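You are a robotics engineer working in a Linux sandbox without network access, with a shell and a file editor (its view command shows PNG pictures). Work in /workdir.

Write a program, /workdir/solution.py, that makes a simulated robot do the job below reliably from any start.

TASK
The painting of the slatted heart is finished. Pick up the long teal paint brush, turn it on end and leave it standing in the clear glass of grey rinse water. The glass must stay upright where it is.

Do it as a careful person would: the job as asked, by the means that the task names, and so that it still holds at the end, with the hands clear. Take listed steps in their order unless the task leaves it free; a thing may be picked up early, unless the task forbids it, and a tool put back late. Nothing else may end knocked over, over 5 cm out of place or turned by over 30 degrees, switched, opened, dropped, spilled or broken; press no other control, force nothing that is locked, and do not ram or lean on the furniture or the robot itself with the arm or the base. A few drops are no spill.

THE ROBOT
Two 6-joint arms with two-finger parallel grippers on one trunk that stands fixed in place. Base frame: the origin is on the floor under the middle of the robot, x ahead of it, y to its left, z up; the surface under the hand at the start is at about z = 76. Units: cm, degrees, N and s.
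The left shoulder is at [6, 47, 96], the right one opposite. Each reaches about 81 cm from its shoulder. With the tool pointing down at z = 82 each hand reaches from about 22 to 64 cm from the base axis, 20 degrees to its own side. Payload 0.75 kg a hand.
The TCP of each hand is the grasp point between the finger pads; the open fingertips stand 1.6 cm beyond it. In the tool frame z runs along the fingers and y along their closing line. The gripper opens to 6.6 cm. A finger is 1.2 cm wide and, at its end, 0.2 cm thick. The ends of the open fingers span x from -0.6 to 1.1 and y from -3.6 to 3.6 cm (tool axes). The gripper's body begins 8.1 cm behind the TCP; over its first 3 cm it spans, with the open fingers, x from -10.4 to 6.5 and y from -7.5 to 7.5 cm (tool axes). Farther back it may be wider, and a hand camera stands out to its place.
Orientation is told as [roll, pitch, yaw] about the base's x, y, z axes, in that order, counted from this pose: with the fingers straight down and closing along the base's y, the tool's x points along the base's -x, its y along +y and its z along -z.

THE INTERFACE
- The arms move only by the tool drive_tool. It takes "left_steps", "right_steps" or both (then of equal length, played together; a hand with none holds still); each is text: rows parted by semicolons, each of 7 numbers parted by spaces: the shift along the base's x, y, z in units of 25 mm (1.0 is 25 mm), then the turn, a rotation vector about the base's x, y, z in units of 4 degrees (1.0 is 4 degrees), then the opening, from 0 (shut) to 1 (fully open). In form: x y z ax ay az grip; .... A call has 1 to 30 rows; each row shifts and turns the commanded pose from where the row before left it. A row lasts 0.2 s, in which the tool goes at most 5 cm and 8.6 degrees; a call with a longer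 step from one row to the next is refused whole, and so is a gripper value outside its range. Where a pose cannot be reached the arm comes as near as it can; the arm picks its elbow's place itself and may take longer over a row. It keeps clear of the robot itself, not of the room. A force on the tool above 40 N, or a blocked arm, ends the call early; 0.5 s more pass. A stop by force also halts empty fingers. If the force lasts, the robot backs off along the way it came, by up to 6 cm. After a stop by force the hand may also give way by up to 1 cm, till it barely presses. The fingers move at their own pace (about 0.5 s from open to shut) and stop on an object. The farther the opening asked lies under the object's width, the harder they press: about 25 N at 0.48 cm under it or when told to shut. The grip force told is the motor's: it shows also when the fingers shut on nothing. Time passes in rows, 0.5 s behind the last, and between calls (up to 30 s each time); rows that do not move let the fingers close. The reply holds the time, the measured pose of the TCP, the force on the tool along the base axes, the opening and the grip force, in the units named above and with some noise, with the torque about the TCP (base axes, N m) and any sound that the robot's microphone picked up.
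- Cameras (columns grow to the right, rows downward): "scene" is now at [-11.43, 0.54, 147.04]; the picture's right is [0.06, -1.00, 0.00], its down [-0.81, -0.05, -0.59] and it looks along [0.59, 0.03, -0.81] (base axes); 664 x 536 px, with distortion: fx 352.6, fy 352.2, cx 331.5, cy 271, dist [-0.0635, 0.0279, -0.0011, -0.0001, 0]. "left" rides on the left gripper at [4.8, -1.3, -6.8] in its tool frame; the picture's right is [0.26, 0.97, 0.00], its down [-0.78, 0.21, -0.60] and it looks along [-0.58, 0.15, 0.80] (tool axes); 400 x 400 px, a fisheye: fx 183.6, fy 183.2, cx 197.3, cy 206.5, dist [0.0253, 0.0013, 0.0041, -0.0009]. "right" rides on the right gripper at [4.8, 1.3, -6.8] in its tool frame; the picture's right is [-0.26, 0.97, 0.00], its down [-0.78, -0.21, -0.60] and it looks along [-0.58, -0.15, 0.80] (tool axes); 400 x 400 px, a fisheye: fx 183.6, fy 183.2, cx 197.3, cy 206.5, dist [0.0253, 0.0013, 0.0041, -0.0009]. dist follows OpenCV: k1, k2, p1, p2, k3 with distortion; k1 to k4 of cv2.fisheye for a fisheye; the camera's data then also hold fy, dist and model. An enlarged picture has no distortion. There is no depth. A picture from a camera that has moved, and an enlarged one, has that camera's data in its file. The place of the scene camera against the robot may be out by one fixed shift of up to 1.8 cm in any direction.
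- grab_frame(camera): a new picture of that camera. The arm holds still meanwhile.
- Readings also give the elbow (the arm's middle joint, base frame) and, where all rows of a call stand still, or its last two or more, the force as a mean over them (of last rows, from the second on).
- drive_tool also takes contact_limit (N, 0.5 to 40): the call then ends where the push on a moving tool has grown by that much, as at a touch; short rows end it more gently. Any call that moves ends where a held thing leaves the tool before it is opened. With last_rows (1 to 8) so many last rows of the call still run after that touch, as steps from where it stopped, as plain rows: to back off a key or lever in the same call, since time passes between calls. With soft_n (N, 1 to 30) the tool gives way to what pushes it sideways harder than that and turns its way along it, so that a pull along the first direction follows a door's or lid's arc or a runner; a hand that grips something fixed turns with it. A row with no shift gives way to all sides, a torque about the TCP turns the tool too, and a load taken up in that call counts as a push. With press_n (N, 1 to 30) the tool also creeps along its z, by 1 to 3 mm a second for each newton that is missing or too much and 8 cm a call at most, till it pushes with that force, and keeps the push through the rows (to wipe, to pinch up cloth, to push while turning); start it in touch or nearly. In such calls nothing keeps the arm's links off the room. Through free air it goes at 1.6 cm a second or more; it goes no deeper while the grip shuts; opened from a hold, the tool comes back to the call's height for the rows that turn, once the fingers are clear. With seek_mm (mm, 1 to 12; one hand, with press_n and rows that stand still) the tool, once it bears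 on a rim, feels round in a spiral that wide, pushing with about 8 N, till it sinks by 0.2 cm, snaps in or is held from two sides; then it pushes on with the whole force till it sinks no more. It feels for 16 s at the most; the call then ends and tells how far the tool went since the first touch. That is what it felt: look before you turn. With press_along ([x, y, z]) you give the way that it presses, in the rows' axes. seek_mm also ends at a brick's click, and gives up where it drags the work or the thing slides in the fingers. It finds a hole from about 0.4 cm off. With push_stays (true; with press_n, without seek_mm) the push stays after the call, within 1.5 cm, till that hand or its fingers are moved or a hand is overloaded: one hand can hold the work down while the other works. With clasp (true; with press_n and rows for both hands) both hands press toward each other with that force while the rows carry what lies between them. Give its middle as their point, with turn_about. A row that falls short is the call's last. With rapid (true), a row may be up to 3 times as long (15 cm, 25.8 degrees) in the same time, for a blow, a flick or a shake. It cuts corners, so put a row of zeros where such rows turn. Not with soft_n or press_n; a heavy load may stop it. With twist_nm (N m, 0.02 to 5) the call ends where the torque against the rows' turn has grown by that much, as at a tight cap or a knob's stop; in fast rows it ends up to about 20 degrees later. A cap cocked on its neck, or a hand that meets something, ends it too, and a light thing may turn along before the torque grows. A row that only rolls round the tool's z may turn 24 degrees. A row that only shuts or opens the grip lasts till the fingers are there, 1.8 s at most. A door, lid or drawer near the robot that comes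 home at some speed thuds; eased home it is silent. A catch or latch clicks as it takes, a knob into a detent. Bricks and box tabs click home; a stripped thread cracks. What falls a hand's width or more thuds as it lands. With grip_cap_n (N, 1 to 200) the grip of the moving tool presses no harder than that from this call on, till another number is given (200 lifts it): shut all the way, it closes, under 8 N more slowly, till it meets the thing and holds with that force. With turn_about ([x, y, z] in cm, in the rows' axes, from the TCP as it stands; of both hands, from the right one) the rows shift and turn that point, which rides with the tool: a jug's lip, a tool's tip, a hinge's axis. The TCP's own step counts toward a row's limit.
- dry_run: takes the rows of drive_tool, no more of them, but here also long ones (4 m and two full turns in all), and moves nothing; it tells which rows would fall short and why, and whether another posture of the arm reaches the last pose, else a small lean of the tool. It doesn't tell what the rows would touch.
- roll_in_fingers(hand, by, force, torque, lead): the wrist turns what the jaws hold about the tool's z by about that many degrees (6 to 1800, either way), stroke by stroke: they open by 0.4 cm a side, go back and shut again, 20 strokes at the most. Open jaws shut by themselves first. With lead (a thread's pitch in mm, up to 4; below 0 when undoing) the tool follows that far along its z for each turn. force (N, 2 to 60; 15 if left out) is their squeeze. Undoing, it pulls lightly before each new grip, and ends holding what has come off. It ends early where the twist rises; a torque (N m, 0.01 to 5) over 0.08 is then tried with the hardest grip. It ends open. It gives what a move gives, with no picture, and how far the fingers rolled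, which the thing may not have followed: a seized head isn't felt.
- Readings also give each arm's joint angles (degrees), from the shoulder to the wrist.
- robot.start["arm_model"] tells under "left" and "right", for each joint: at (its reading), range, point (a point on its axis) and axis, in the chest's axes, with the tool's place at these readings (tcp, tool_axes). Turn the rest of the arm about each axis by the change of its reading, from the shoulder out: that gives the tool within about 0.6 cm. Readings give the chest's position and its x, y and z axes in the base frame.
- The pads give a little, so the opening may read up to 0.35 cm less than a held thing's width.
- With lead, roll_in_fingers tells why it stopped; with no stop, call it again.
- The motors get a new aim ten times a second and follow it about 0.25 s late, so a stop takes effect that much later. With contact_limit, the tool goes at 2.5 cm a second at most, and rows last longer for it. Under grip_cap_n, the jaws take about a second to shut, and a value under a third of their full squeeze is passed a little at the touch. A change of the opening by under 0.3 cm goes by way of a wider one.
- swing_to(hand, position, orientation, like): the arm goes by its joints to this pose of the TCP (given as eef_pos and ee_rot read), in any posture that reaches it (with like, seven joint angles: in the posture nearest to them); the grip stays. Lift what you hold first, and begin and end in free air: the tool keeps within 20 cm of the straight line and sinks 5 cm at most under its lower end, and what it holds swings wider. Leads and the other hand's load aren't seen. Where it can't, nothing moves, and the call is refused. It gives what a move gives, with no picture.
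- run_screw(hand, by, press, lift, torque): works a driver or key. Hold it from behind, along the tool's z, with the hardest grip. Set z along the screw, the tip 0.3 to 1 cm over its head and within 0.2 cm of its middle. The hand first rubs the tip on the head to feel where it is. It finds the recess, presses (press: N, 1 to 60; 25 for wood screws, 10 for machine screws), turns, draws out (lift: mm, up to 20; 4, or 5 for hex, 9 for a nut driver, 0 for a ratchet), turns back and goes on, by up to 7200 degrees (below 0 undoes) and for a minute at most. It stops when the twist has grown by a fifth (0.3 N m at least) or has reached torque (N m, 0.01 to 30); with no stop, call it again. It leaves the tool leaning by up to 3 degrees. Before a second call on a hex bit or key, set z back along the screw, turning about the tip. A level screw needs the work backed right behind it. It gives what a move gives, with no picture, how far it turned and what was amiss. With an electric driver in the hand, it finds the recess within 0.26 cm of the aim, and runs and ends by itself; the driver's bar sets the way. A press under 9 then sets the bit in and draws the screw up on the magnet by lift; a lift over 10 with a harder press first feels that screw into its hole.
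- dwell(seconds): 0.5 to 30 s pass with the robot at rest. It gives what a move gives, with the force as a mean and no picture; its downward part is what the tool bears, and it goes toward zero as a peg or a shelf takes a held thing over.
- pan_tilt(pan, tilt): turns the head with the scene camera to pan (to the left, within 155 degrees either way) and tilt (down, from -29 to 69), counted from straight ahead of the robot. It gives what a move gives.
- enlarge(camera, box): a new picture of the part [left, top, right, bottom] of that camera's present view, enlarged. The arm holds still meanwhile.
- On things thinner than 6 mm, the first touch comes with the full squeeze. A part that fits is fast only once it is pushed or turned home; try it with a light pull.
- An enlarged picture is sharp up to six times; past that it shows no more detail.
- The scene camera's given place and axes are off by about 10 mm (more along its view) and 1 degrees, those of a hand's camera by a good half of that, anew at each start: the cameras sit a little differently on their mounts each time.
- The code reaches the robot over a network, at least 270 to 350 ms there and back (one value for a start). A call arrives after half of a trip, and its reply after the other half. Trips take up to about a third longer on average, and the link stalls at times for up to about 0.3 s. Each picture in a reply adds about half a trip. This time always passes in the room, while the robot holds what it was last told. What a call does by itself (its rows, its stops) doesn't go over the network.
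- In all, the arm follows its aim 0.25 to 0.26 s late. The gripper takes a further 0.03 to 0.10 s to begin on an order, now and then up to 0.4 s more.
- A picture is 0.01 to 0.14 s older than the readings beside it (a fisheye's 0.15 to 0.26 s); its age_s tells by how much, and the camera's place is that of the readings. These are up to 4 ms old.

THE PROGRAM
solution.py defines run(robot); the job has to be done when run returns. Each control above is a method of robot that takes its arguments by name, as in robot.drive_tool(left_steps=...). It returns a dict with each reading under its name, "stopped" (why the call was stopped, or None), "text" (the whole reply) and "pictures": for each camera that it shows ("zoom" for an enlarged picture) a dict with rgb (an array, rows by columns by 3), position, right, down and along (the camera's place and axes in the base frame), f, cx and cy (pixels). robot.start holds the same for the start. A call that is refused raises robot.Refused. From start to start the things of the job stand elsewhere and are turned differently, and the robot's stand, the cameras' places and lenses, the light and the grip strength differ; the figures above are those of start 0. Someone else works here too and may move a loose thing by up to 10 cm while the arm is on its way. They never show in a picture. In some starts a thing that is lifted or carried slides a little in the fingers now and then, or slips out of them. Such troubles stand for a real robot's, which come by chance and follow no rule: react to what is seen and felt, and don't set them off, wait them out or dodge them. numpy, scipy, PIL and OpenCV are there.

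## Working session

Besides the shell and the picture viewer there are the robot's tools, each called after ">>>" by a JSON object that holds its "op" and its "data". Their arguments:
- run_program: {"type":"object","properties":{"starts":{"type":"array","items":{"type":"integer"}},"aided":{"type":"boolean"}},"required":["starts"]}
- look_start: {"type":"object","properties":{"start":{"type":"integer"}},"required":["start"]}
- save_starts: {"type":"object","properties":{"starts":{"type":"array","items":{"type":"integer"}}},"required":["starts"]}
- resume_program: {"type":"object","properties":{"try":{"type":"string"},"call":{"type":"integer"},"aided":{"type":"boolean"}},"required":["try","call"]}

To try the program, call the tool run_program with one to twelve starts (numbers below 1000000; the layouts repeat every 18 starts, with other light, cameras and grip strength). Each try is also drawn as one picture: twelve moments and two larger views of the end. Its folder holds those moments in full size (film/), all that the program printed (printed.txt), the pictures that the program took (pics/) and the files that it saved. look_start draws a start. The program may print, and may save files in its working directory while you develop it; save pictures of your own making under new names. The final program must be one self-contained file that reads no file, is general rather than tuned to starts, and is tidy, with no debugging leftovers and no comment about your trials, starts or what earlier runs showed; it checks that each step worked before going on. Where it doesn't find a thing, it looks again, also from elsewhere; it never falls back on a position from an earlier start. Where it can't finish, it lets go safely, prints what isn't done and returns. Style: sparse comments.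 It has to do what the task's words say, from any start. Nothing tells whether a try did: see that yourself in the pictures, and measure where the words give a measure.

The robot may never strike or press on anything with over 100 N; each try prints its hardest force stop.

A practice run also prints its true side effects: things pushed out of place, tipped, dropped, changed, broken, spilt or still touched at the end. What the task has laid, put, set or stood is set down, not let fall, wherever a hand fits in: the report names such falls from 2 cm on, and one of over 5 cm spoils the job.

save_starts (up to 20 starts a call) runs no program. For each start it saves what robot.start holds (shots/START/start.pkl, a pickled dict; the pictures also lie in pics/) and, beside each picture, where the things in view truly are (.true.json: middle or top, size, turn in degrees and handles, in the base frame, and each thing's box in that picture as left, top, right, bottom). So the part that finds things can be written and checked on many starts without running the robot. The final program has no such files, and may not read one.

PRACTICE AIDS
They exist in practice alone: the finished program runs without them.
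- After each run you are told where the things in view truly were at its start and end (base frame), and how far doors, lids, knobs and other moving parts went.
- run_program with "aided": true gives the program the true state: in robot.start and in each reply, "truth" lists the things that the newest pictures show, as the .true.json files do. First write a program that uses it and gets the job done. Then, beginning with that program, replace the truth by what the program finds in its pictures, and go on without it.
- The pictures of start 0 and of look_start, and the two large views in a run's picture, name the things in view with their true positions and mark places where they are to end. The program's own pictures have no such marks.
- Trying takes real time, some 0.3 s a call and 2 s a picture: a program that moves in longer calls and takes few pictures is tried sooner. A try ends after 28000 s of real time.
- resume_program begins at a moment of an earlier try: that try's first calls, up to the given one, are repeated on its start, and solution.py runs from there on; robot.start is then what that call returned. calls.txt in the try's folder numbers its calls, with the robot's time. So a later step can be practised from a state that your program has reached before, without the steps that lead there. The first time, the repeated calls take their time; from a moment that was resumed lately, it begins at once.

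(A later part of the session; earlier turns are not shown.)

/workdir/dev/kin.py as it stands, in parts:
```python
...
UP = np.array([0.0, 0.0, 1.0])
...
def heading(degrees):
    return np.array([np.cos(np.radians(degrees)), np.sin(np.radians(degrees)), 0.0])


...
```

View /tmp/a.png

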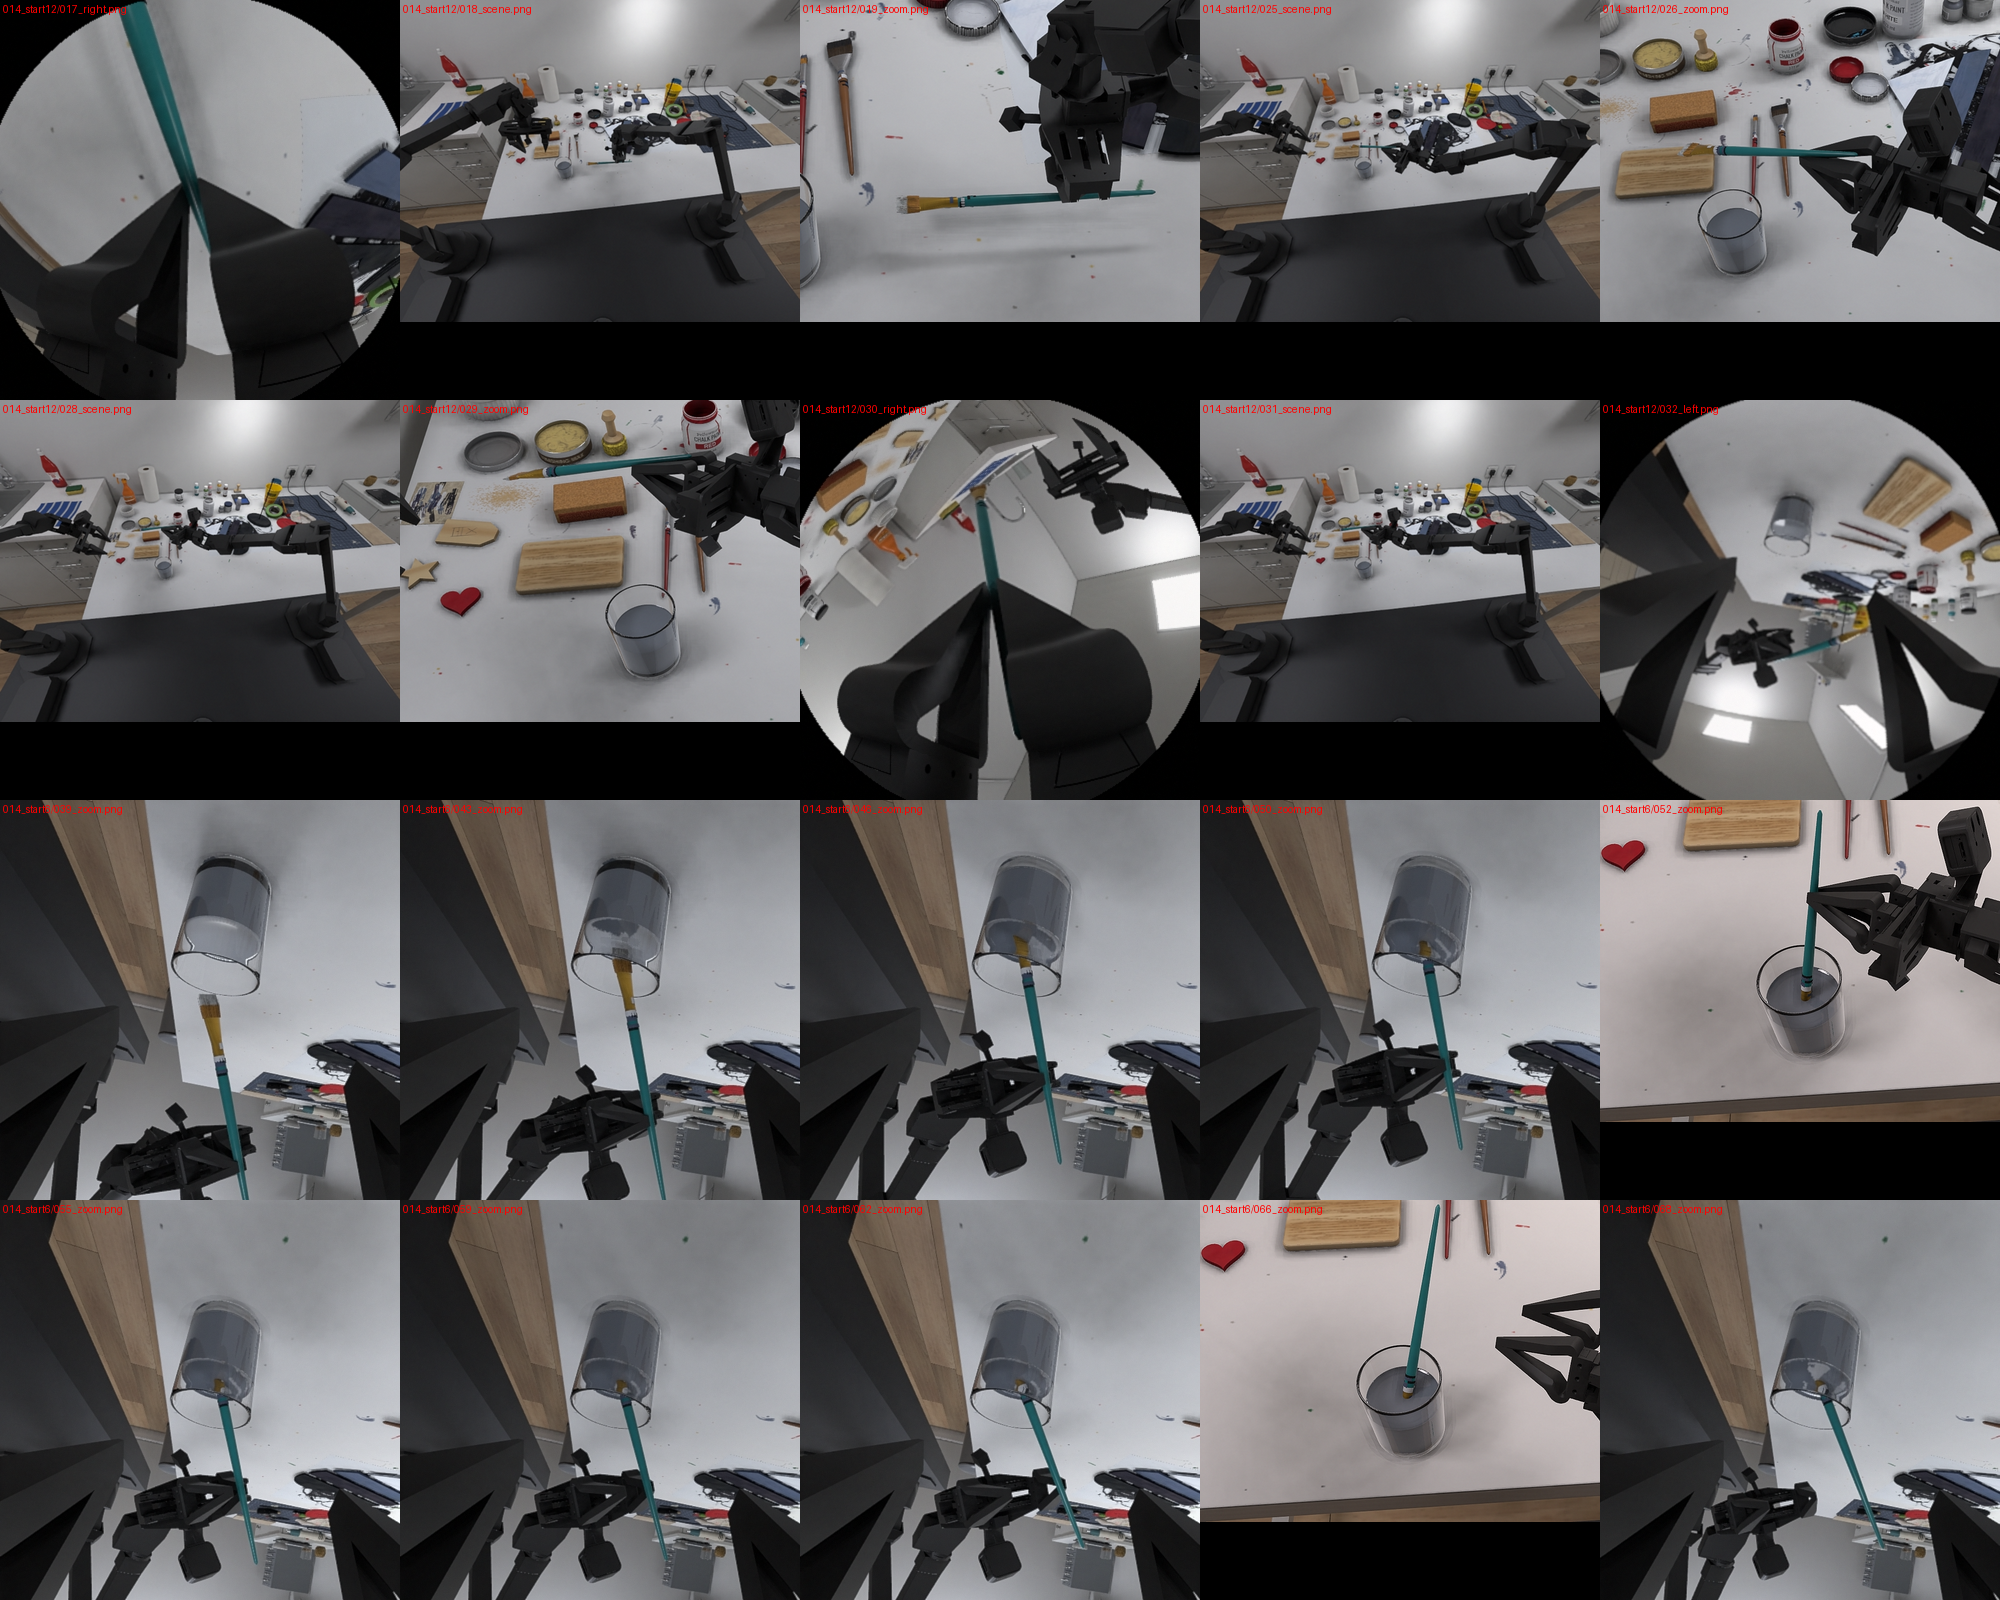

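>>> {"op": "save_starts", "data": {"starts": [18,19,20,21,22,23,24,25,26,27,28,29,30,31,32,33,34,35]}}

```text
shots/18: start.pkl, pics/000_scene.true.json, pics/000_right.true.json, pics/000_left.true.json
shots/19: start.pkl, pics/000_scene.true.json, pics/000_right.true.json, pics/000_left.true.json
shots/20: start.pkl, pics/000_scene.true.json, pics/000_right.true.json, pics/000_left.true.json
shots/21: start.pkl, pics/000_scene.true.json, pics/000_right.true.json, pics/000_left.true.json
shots/22: start.pkl, pics/000_scene.true.json, pics/000_right.true.json, pics/000_left.true.json
shots/23: start.pkl, pics/000_scene.true.json, pics/000_right.true.json, pics/000_left.true.json
shots/24: start.pkl, pics/000_scene.true.json, pics/000_right.true.json, pics/000_left.true.json
shots/25: start.pkl, pics/000_scene.true.json, pics/000_right.true.json, pics/000_left.true.json
shots/26: start.pkl, pics/000_scene.true.json, pics/000_right.true.json, pics/000_left.true.json
shots/27: start.pkl, pics/000_scene.true.json, pics/000_right.true.json, pics/000_left.true.json
shots/28: start.pkl, pics/000_scene.true.json, pics/000_right.true.json, pics/000_left.true.json
shots/29: start.pkl, pics/000_scene.true.json, pics/000_right.true.json, pics/000_left.true.json
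shots/30: start.pkl, pics/000_scene.true.json, pics/000_right.true.json, pics/000_left.true.json
shots/31: start.pkl, pics/000_scene.true.json, pics/000_right.true.json, pics/000_left.true.json
shots/32: start.pkl, pics/000_scene.true.json, pics/000_right.true.json, pics/000_left.true.json
shots/33: start.pkl, pics/000_scene.true.json, pics/000_right.true.json, pics/000_left.true.json
shots/34: start.pkl, pics/000_scene.true.json, pics/000_right.true.json, pics/000_left.true.json
shots/35: start.pkl, pics/000_scene.true.json, pics/000_right.true.json, pics/000_left.true.json
```

>>> {"op": "save_starts", "data": {"starts": [36,37,38,39,40,41,42,43,44,45,46,47,48,49,50,51,52,53]}}

```text
shots/36: start.pkl, pics/000_scene.true.json, pics/000_right.true.json, pics/000_left.true.json
shots/37: start.pkl, pics/000_scene.true.json, pics/000_right.true.json, pics/000_left.true.json
shots/38: start.pkl, pics/000_scene.true.json, pics/000_right.true.json, pics/000_left.true.json
shots/39: start.pkl, pics/000_scene.true.json, pics/000_right.true.json, pics/000_left.true.json
shots/40: start.pkl, pics/000_scene.true.json, pics/000_right.true.json, pics/000_left.true.json
shots/41: start.pkl, pics/000_scene.true.json, pics/000_right.true.json, pics/000_left.true.json
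shots/42: start.pkl, pics/000_scene.true.json, pics/000_right.true.json, pics/000_left.true.json
shots/43: start.pkl, pics/000_scene.true.json, pics/000_right.true.json, pics/000_left.true.json
shots/44: start.pkl, pics/000_scene.true.json, pics/000_right.true.json, pics/000_left.true.json
shots/45: start.pkl, pics/000_scene.true.json, pics/000_right.true.json, pics/000_left.true.json
shots/46: start.pkl, pics/000_scene.true.json, pics/000_right.true.json, pics/000_left.true.json
shots/47: start.pkl, pics/000_scene.true.json, pics/000_right.true.json, pics/000_left.true.json
shots/48: start.pkl, pics/000_scene.true.json, pics/000_right.true.json, pics/000_left.true.json
shots/49: start.pkl, pics/000_scene.true.json, pics/000_right.true.json, pics/000_left.true.json
shots/50: start.pkl, pics/000_scene.true.json, pics/000_right.true.json, pics/000_left.true.json
shots/51: start.pkl, pics/000_scene.true.json, pics/000_right.true.json, pics/000_left.true.json
shots/52: start.pkl, pics/000_scene.true.json, pics/000_right.true.json, pics/000_left.true.json
shots/53: start.pkl, pics/000_scene.true.json, pics/000_right.true.json, pics/000_left.true.json
```

```bash
cd /workdir; cat > dev/view.py <<'EOF'


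class View:
    """A picture with its camera model."""

    def __init__(self, picture):
        self.rgb = np.asarray(picture["rgb"], np.float32)
        self.eye = np.array(picture["position"], float)
        self.axes = np.array([picture["right"], picture["down"], picture["along"]], float)
        self.focal = np.array([picture["f"], picture.get("fy", picture["f"])], float)
        self.middle = np.array([picture["cx"], picture["cy"]], float)
        self.fisheye = picture.get("model") == "fisheye"
        self.dist = np.array(picture.get("dist", np.zeros(5)), float)
        self.size = np.array(self.rgb.shape[1::-1])

    def project(self, points):
        """Pixels of base-frame points, and whether each lies in the picture."""
        x, y, z = np.moveaxis((np.asarray(points, float) - self.eye) @ self.axes.T, -1, 0)
        k = self.dist
        if self.fisheye:
            r = np.maximum(np.hypot(x, y), 1e-9)
            t = np.arctan2(r, z)
            scale = t * np.polyval([*k[3::-1], 1], t * t) / r
            u, v, valid = x * scale, y * scale, t * self.focal[0] < 0.5 * self.size[0]
        else:
            x, y = x / np.maximum(z, 1e-3), y / np.maximum(z, 1e-3)
            r2 = x * x + y * y
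            scale = np.polyval([k[4], k[1], k[0], 1], r2)
            u = x * scale + 2 * k[2] * x * y + k[3] * (r2 + 2 * x * x)
            v = y * scale + 2 * k[3] * x * y + k[2] * (r2 + 2 * y * y)
            valid = (z > 0) & (r2 < 6)
        uv = np.stack([u, v], -1) * self.focal + self.middle
        return uv, valid & ((uv >= 1) & (uv <= self.size - 2)).all(-1)

    def sample(self, points):
        """Colours at a two-dimensional array of points; black outside the picture."""
        uv, valid = self.project(points)
        uv = np.where(valid[..., None], uv, -9).astype(np.float32)
        return cv2.remap(self.rgb, uv, None, cv2.INTER_LINEAR)

    def pixel_size(self, point):
        return np.linalg.norm(point - self.eye) / self.focal[0]


def grid(origin, first, second, along_first, along_second):
    return origin + along_first[:, None, None] * first + along_second[None, :, None] * second
EOF
cat > dev/common.py <<'EOF'
import json,pickle,glob,time,sys
from PIL import Image
def load(*parts):
    g={}
    exec(compile(''.join(open(f'/workdir/dev/{p}.py').read() for p in parts),'sol','exec'),g)
    return g
def shot(i):
    s=pickle.load(open(f'/workdir/shots/{i}/start.pkl','rb'))
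    T={t['name']:t for t in json.load(open(f'/workdir/shots/{i}/pics/000_scene.true.json'))['things']}
    return s,T
def runpic(path):
    import numpy as np
    p=json.load(open(path[:-4]+'.json')); p['rgb']=np.array(Image.open(path).convert('RGB')); return p
EOF
cat > /tmp/t.py <<'EOF'
import sys; sys.path.insert(0,'/workdir/dev')
from common import *; from mont import mont
globals().update(load('kin','view'))
ims=[]
X,Y=np.eye(3)[:2]
for i in range(18):
    s,T=shot(i); B=T['teal flat brush']; u=heading(B['yaw']); c=np.array(B['centre']);G=np.array(T['rinse glass']['centre']);G[2]=85.1
    row=[]
    for cam in ('scene','right','left'):
        v=View(s['pictures'][cam])
        a=v.sample(grid(c,np.cross(UP,u),u,np.arange(-5,5,.1),np.arange(-17,17,.1))).astype(np.uint8)
        cv2.line(a,(50,50),(289,50),(255,0,0),1)
        b=v.sample(grid(G,-X,-Y,np.arange(-7,7,.14),np.arange(-7,7,.14))).astype(np.uint8)
        cv2.circle(b,(50,50),27,(255,0,0),1)
        row+=[a,b]
    ims.append(np.hstack(row))
Image.fromarray(np.vstack(ims)).save('/tmp/a.png')
EOF
python3 /tmp/t.py
```

```text
(no output)
```

View /tmp/a.png

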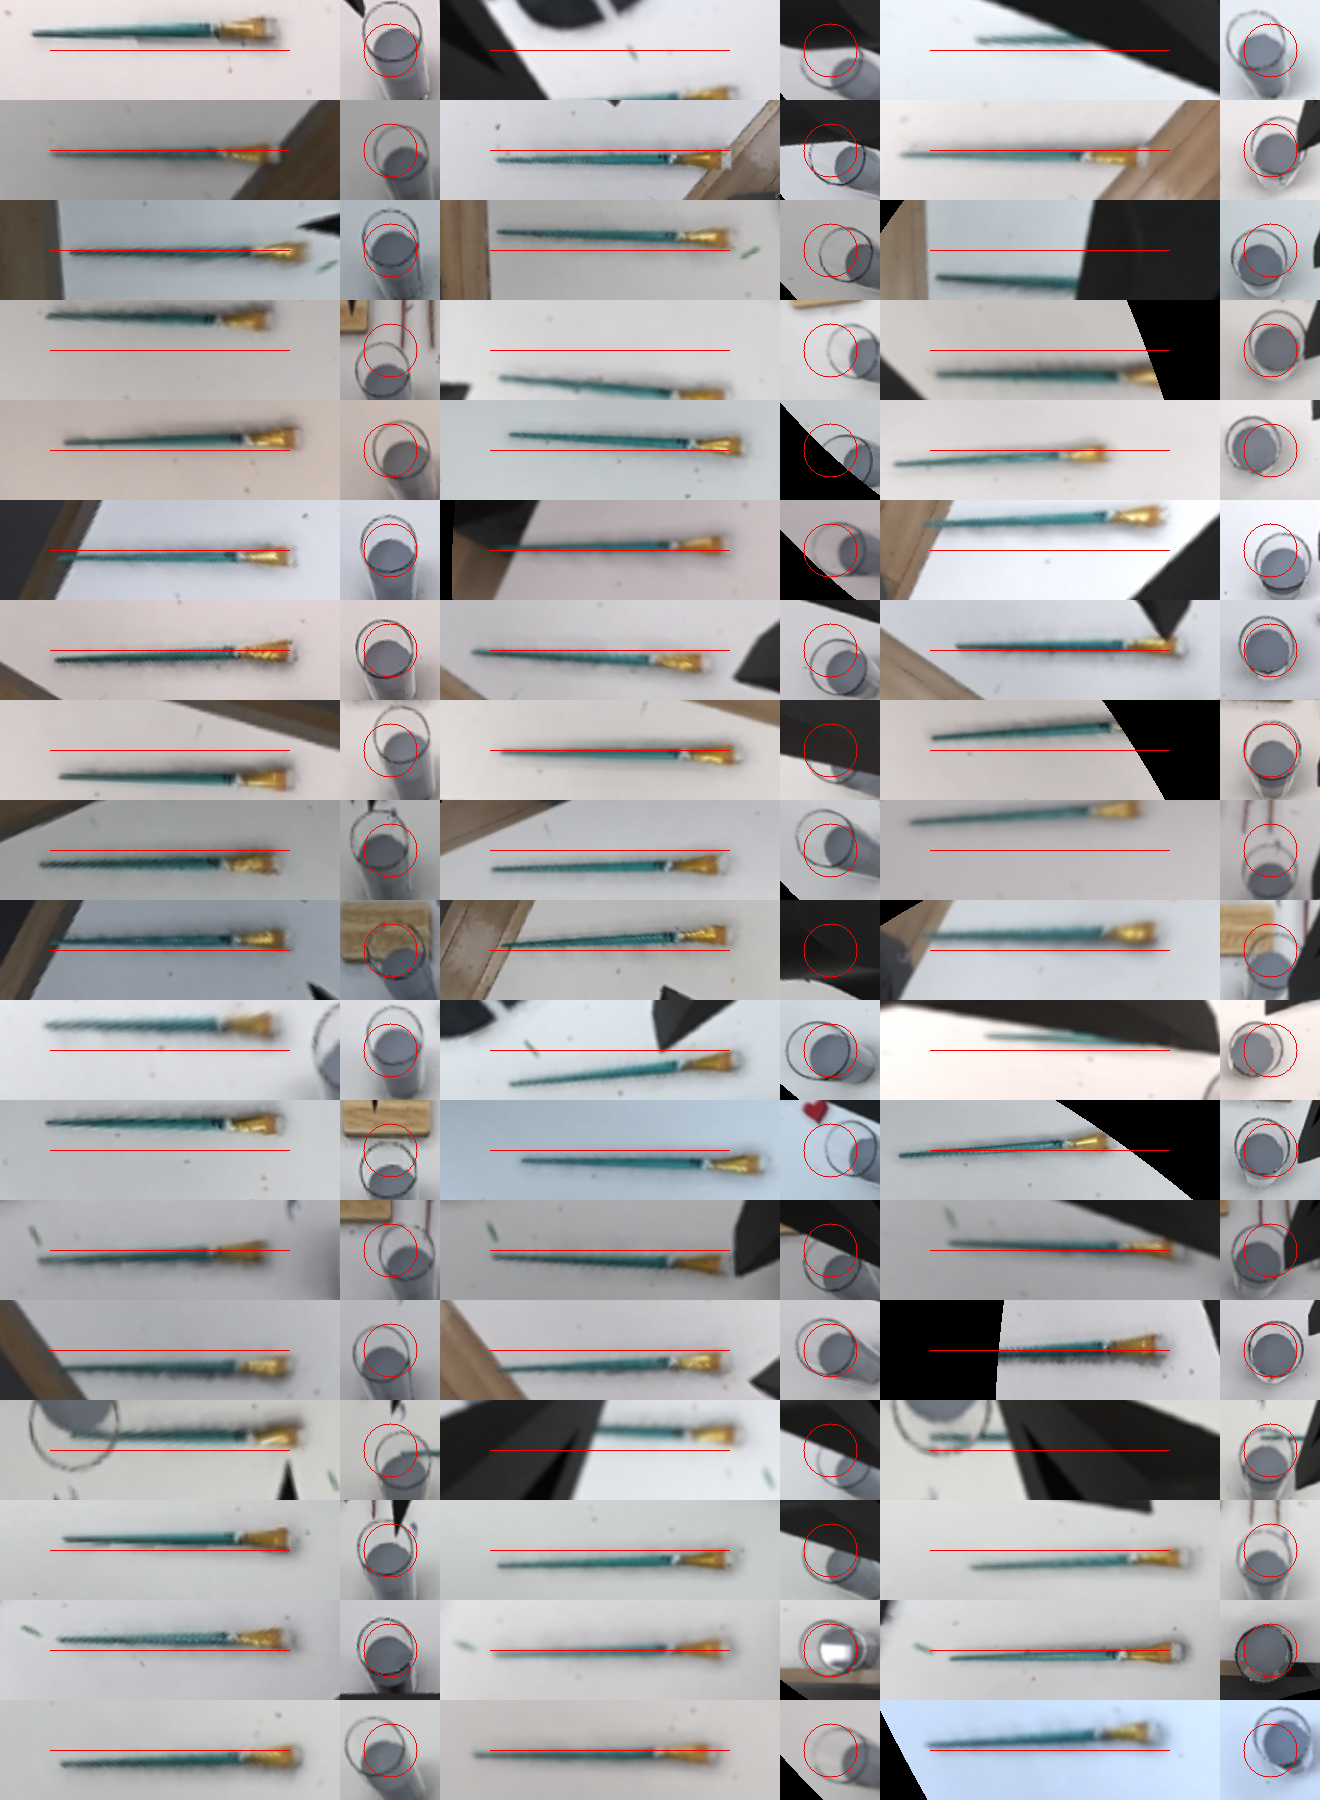

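```bash
cd /workdir; ls; ls dev runs; cat dev/kin.py; cat dev/view.py; cat dev/common.py; cat dev/mont.py
```

```text
dev
pics
runs
shots
solution.py
start0
dev:
common.py
exp1.py
kin.py
mont.py
view.py

runs:
002_start0
003_start12
004_start12
005_start12
006_start12
007_start12
008_start12
009_start12
010_start12
011_start12
012_start12
013_start12
014_start12
014_start6
import cv2
import numpy as np
from scipy.optimize import least_squares
from scipy.spatial.transform import Rotation

UP = np.array([0.0, 0.0, 1.0])
TOOL_DOWN = np.diag([-1.0, 1.0, -1.0])


def unit(v):
    v = np.asarray(v, float)
    return v / np.maximum(np.linalg.norm(v, axis=-1, keepdims=True), 1e-9)


def turn(axis, degrees):
    return cv2.Rodrigues(unit(axis) * np.radians(degrees))[0]


def rotvec(R):
    return Rotation.from_matrix(R).as_rotvec(degrees=True)


def angle_about(axis, a, b):
    a, b = a - axis * (a @ axis), b - axis * (b @ axis)
    return np.degrees(np.arctan2(np.cross(a, b) @ axis, a @ b))


def heading(degrees):
    return np.array([np.cos(np.radians(degrees)), np.sin(np.radians(degrees)), 0.0])


def wrap(degrees):
    return (degrees + 180.0) % 360.0 - 180.0


class Chain:
    """Kinematics of one arm: waist, shoulder, elbow and a spherical wrist."""

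    MOVING = [0, 1, 3, 4, 5, 6]

    def __init__(self, model, chest_at, chest_axes):
        C = np.array(chest_axes, float).T
        self.zero = np.array(model["at"], float)[self.MOVING]
        self.limits = np.array(model["range"], float)[self.MOVING]
        self.points = np.array(model["point"], float)[self.MOVING] @ C.T + chest_at
        self.axes = unit(np.array(model["axis"], float)[self.MOVING] @ C.T)
        self.tcp = C @ np.array(model["tcp"], float) + chest_at
        self.R = Rotation.from_matrix(C @ np.array(model["tool_axes"], float).T).as_matrix()
        # Restate the model with a straight wrist, where the wrist angles are Euler angles.
        q = self.zero * [1, 1, 1, 0, 0, 0]
        self.tcp, self.R, self.points, self.axes = self.forward(q)
        self.zero = q
        self.shoulder = self.points[1]
        self.wrist_in_tool = self.R.T @ (self.points[4] - self.tcp)

    def forward(self, q):
        R, t = np.eye(3), np.zeros(3)
        points, axes = [], []
        for point, axis, change in zip(self.points, self.axes, q - self.zero):
            points.append(R @ point + t)
            axes.append(R @ axis)
            step = turn(axis, change)
            R, t = R @ step, t + R @ (point - step @ point)
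        return R @ self.tcp + t, R @ self.R, np.array(points), np.array(axes)

    def solve(self, p, R):
        """All elbow-up joint sets within the limits that put the tool at (p, R)."""
        S, E, W = self.points[[1, 2, 4]]
        a = self.axes
        goal = p + R @ self.wrist_in_tool - S
        upper, fore, span = np.linalg.norm(E - S), np.linalg.norm(W - E), np.linalg.norm(goal)
        cosine = (upper ** 2 + fore ** 2 - span ** 2) / (2 * upper * fore)
        if abs(cosine) >= 1:
            return []
        bend = angle_about(a[2], S - E, W - E)
        d1 = angle_about(a[0], W - S, goal)
        d3 = np.sign(bend) * np.degrees(np.arccos(cosine)) - bend
        R1, R3 = turn(a[0], d1), turn(a[2], d3)
        d2 = angle_about(a[1], E - S + R3 @ (W - E), R1.T @ goal)
        rest = (R1 @ turn(a[1], d2) @ R3).T @ R @ self.R.T
        aim = rest @ a[5]
        found = []
        for sign in (1, -1):
            q5 = sign * np.degrees(np.arccos(np.clip(aim @ a[5], -1, 1)))
            R5 = turn(a[4], q5)
            q4 = angle_about(a[3], R5 @ a[5], aim)
            q6 = angle_about(a[5], a[4], (turn(a[3], q4) @ R5).T @ rest @ a[4])
            q = self.zero + [d1, d2, d3, q4, q5, q6]
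            if self.margin(q) > 0:
                found.append(q)
        return found

    def margin(self, q):
        return min((q - self.limits[:, 0]).min(), (self.limits[:, 1] - q).min())

    def nearest(self, p, R, like):
        return min(self.solve(p, R), key=lambda q: np.abs(q - like).sum(), default=None)


class View:
    """A picture with its camera model."""

    def __init__(self, picture):
        self.rgb = np.asarray(picture["rgb"], np.float32)
        self.eye = np.array(picture["position"], float)
        self.axes = np.array([picture["right"], picture["down"], picture["along"]], float)
        self.focal = np.array([picture["f"], picture.get("fy", picture["f"])], float)
        self.middle = np.array([picture["cx"], picture["cy"]], float)
        self.fisheye = picture.get("model") == "fisheye"
        self.dist = np.array(picture.get("dist", np.zeros(5)), float)
        self.size = np.array(self.rgb.shape[1::-1])

    def project(self, points):
        """Pixels of base-frame points, and whether each lies in the picture."""
        x, y, z = np.moveaxis((np.asarray(points, float) - self.eye) @ self.axes.T, -1, 0)
        k = self.dist
        if self.fisheye:
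            r = np.maximum(np.hypot(x, y), 1e-9)
            t = np.arctan2(r, z)
            scale = t * np.polyval([*k[3::-1], 1], t * t) / r
            u, v, valid = x * scale, y * scale, t * self.focal[0] < 0.5 * self.size[0]
        else:
            x, y = x / np.maximum(z, 1e-3), y / np.maximum(z, 1e-3)
            r2 = x * x + y * y
            scale = np.polyval([k[4], k[1], k[0], 1], r2)
            u = x * scale + 2 * k[2] * x * y + k[3] * (r2 + 2 * x * x)
            v = y * scale + 2 * k[3] * x * y + k[2] * (r2 + 2 * y * y)
            valid = (z > 0) & (r2 < 6)
        uv = np.stack([u, v], -1) * self.focal + self.middle
        return uv, valid & ((uv >= 1) & (uv <= self.size - 2)).all(-1)

    def sample(self, points):
        """Colours at a two-dimensional array of points; black outside the picture."""
        uv, valid = self.project(points)
        uv = np.where(valid[..., None], uv, -9).astype(np.float32)
        return cv2.remap(self.rgb, uv, None, cv2.INTER_LINEAR)

    def pixel_size(self, point):
        return np.linalg.norm(point - self.eye) / self.focal[0]


def grid(origin, first, second, along_first, along_second):
    return origin + along_first[:, None, None] * first + along_second[None, :, None] * second
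import json,pickle,glob,time,sys
from PIL import Image
def load(*parts):
    g={}
    exec(compile(''.join(open(f'/workdir/dev/{p}.py').read() for p in parts),'sol','exec'),g)
    return g
def shot(i):
    s=pickle.load(open(f'/workdir/shots/{i}/start.pkl','rb'))
    T={t['name']:t for t in json.load(open(f'/workdir/shots/{i}/pics/000_scene.true.json'))['things']}
    return s,T
def runpic(path):
    import numpy as np
    p=json.load(open(path[:-4]+'.json')); p['rgb']=np.array(Image.open(path).convert('RGB')); return p
import sys
from PIL import Image, ImageDraw
def mont(files,out,cols=3,size=None,label=True):
    ims=[Image.open(f).convert('RGB') if isinstance(f,str) else Image.fromarray(f) for f in files]
    if size: ims=[i.resize((size,int(i.height*size/i.width)),Image.LANCZOS) for i in ims]
    w=max(i.width for i in ims);h=max(i.height for i in ims)
    rows=(len(ims)+cols-1)//cols
    W=Image.new('RGB',(w*cols,h*rows))
    for k,i in enumerate(ims):
        W.paste(i,((k%cols)*w,(k//cols)*h))
        if label and isinstance(files[k],str): ImageDraw.Draw(W).text(((k%cols)*w+3,(k//cols)*h+3),'/'.join(files[k].split('/')[-3::2]),fill=(255,0,0))
    W.save(out)
if __name__=='__main__':
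    mont(sys.argv[4:],sys.argv[1],int(sys.argv[2]),int(sys.argv[3]) or None)
```

```bash
cd /workdir; cat dev/exp1.py; cat shots/0/pics/000_scene.true.json | head -c 5000
```

```text
import pickle
class X:
    def __init__(s,robot):
        s.robot=robot; s.r=robot.start; s.log=[]
        s.ch={h:Chain(s.r['arm_model'][h],np.array(s.r['chest position']),s.r['chest axes']) for h in('left','right')}
        s.aim={h:s.pose(h) for h in s.ch}; s.grip={h:1.0 for h in s.ch}
    def pose(s,h):
        return np.array(s.r[h+'_eef_pos']),Rotation.from_euler('xyz',s.r[h+'_ee_rot'],degrees=True).as_matrix()@TOOL_DOWN
    def q(s,h): return np.array(s.r[h+'_joint angles'])[Chain.MOVING]
    def rep(s,h,tag):
        p,R=s.pose(h)
        print(f"{s.r['time']:.1f} {tag} {h} p",p.round(2),'err',(p-s.aim[h][0]).round(2),rotvec(R@s.aim[h][1].T).round(1),'F',s.r.get(h+'_mean force',s.r[h+'_ft_force']),'w',s.r[h+'_grip_width'],s.r[h+'_grip_force'],'q',s.q(h).tolist(),'lead',(s.ch[h].nearest(*s.aim[h],s.q(h))-s.q(h)).round(1).tolist(),s.r['stopped'])
    def glide(s,h,p,R=None,grip=None,v=2.0,w=6,tag='',hold=0,**kw):
        p0,R0=s.aim[h]
        if R is None: R=R0
        if grip is not None: s.grip[h]=grip
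        d=np.array(p)-p0; rv=rotvec(R@R0.T)
        n=int(max(1,np.ceil(np.linalg.norm(d)/v),np.ceil(np.linalg.norm(rv)/w)))
        row=' '.join(f'{x:.4f}' for x in [*(d/n/2.5),*(rv/n/4),s.grip[h]])
        s.r=s.robot.drive_tool(**{h+'_steps':';'.join([row]*n+[f'0 0 0 0 0 0 {s.grip[h]}']*hold)},**kw)
        s.aim[h]=(np.array(p,float),R); s.rep(h,tag)
        if s.r['stopped']: s.aim[h]=s.pose(h)
    def swing(s,h,p,R,tag=''):
        q=s.ch[h].nearest(np.array(p,float),R,s.q(h))
        s.r=s.robot.swing_to(hand=h,position=list(map(float,p)),orientation=Rotation.from_matrix(R@TOOL_DOWN).as_euler('xyz',degrees=True).tolist(),like=np.insert(q,2,0).tolist())
        s.aim[h]=(np.array(p,float),R); s.rep(h,tag)
    def follow(s,h,p,R,tag=''):
        c=s.ch[h]; q0=c.nearest(*s.aim[h],s.q(h)); q1=c.nearest(p,R,q0*[1,1,1,0,1,0])
        for n in range(2,200):
            P=[c.forward(q0+(q1-q0)*k/n)[:2] for k in range(n+1)]
            rows=[np.r_[(b[0]-a[0])/2.5,rotvec(b[1]@a[1].T)/4] for a,b in zip(P,P[1:])]
            if max(np.linalg.norm(r[:3]) for r in rows)<1 and max(np.linalg.norm(r[3:]) for r in rows)<1.5: break
        for k in range(0,n,30):
            s.r=s.robot.drive_tool(**{h+'_steps':';'.join(' '.join(f'{x:.4f}' for x in [*r,s.grip[h]]) for r in rows[k:k+30])})
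            s.aim[h]=P[min(n,k+30)]; s.rep(h,tag+str(n))
    def pic(s,cam,at=None,rad=14,tag=''):
        r=s.robot.grab_frame(camera=cam); P=r['pictures'][cam]
        s.log.append((tag,cam,P,r['truth'],{k:v for k,v in s.r.items() if k!='pictures'}))
        print('   pic',tag,cam,[(t['name'],t['centre'],t['yaw'],t['tilt'],t['foot_top_z']) for t in r['truth'] if t['name'] in('teal flat brush','rinse glass')])
        if at is not None:
            d=np.array([P['right'],P['down'],P['along']])@(at-P['position'])
            if P['model']=='fisheye':
                th=np.arctan2(np.hypot(*d[:2]),d[2]); uv=unit(d[:2])*th*P['f']
            else: uv=d[:2]/d[2]*P['f']
            uv+=[P['cx'],P['cy']]; k=rad/np.linalg.norm(d)*P['f']
            z=s.robot.enlarge(camera=cam,box=[int(uv[0]-k),int(uv[1]-k),int(uv[0]+k),int(uv[1]+k)])
            s.log.append((tag,cam+'_zoom',z['pictures']['zoom'],z['truth'],{k:v for k,v in s.r.items() if k!='pictures'}))
        return r['truth']
def frame(x,z):
    z=unit(z); x=unit(x-z*(x@z)); return np.column_stack([x,np.cross(z,x),z])
def run(robot):
    s=X(robot)
    try: go(s)
    finally: pickle.dump(s.log,open('log.pkl','wb'))
def go(s):
    T={t['name']:t for t in s.r['truth']}
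    B=np.array(T['teal flat brush']['centre']); u=heading(T['teal flat brush']['yaw']); G=np.array(T['rinse glass']['centre']); G[2]=76
    h='right'
    R=frame(u,-UP); g=B-4*u; g[2]=77.6
    s.swing(h,g+UP*14,R,'over'); s.pic(h,tag='over')
    s.glide(h,g+UP*4,grip=0.5,tag='low')
    T={t['name']:t for t in s.pic(h,tag='low')+s.pic('scene',tag='low')}
    B=np.array(T['teal flat brush']['centre']); u=heading(T['teal flat brush']['yaw'])
    R=frame(u,-UP); g=B-4*u; g[2]=77.6
    s.glide(h,g+UP*4,R,tag='low2')
    s.glide(h,g+UP*1.2,tag='d',hold=2)
    free=s.pose(h)[0][2]-s.aim[h][0][2]
    for k in range(8):
        z0=s.pose(h)[0][2]
        s.glide(h,s.aim[h][0]-UP*0.4,tag='step',hold=2,v=0.2)
        z=s.pose(h)[0][2]
        if z0-z<0.12 and z-s.aim[h][0][2]-free>0.3: break
    s.glide(h,np.r_[s.aim[h][0][:2],z-free+0.5],tag='ease',hold=2)
    for k in range(3):
        s.glide(h,s.aim[h][0],grip=0.24,tag='narrow'); s.glide(h,s.aim[h][0],grip=0,tag='shut')
        if s.r[h+'_grip_force']>10: break
    s.glide(h,g+UP*6,tag='lift',v=1); s.pic(h,tag='lift'); s.pic('scene',g+UP*6+4*u,14,'lift')
    s.glide(h,g+UP*24,tag='lift2')
    if s.r[h+'_grip_width']<0.15: return
    # viewer
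    cam=G+np.array([0,30,24]); look=unit(G+UP*20-cam)
    side=unit(np.cross(look,UP)); z=turn(side,-36)@look
    Rv=frame(-look,z)
    s.swing('left',cam-Rv@np.array([4.8,-1.3,-6.8]),Rv,'viewer')
    out=unit((G-s.ch[h].shoulder)*[1,1,0])
    Rh=frame(-UP,out)
    s.follow(h,G-out*14+UP*28,Rh,'upright'); s.pic('scene',G-out*14+UP*24,16,'upright')
    Rl=turn(out,22)@Rh
    lean=unit((Rl@np.array([-1,0,0]))*[1,1,0])
    def tipnow():
        T={t['name']:t for t in s.pic('left',G+UP*14,14,'m')}
        p,R=s.pose(h); print('   centre in tool',(R.T@(np.array(T['teal flat brush']['centre'])-p)).round(2))
        return np.array(T['teal flat brush']['centre'])+R[:,0]*11.95
    s.glide(h,G+UP*13-Rl@np.array([16,0,1.2]),Rl,tag='above'); s.pic('scene',G+UP*17,17,'above'); s.pic(h,tag='above')
    G=np.array({t['name']:t for t in s.pic('scene')}['rinse glass']['centre']);G[2]=76
    for goal in (G+UP*11,G+UP*6-lean*.6,G+UP*2.8-lean*1.2,G+UP*1.8-lean*1.2):
        t=tipnow(); print('   tip',(t-G).round(2))
        s.glide(h,s.aim[h][0]+goal-t,tag='in',v=0.7,hold=2)
    t=tipnow(); print('   tip',(t-G).round(2))
    s.pic('scene',G+UP*12,15,'lean')
    for k in (0.25,0.5,1):
        s.glide(h,s.aim[h][0],grip=k,hold=3,tag='open'); s.pic('left',G+UP*12,15,'open')
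    s.glide(h,s.aim[h][0]-out*10+UP*2,tag='back',v=1); s.pic('scene',G+UP*12,15,'back'); s.pic('left',G+UP*12,15,'back')
{"time_s": 0.0, "things": [{"name": "teal flat brush", "centre": [50.6, -24.2, 76.4], "size": [23.9, 1.9, 1.0], "yaw": 92.0, "tilt": 1, "foot_top_z": [75.7, 77.2], "box": [399, 234, 489, 242]}, {"name": "rinse glass", "centre": [45.7, 16.6, 80.6], "size": [8.0, 7.8, 9.2], "yaw": -152.0, "tilt": 0, "foot_top_z": [76.0, 85.2], "box": [264, 209, 299, 257]}]}
```

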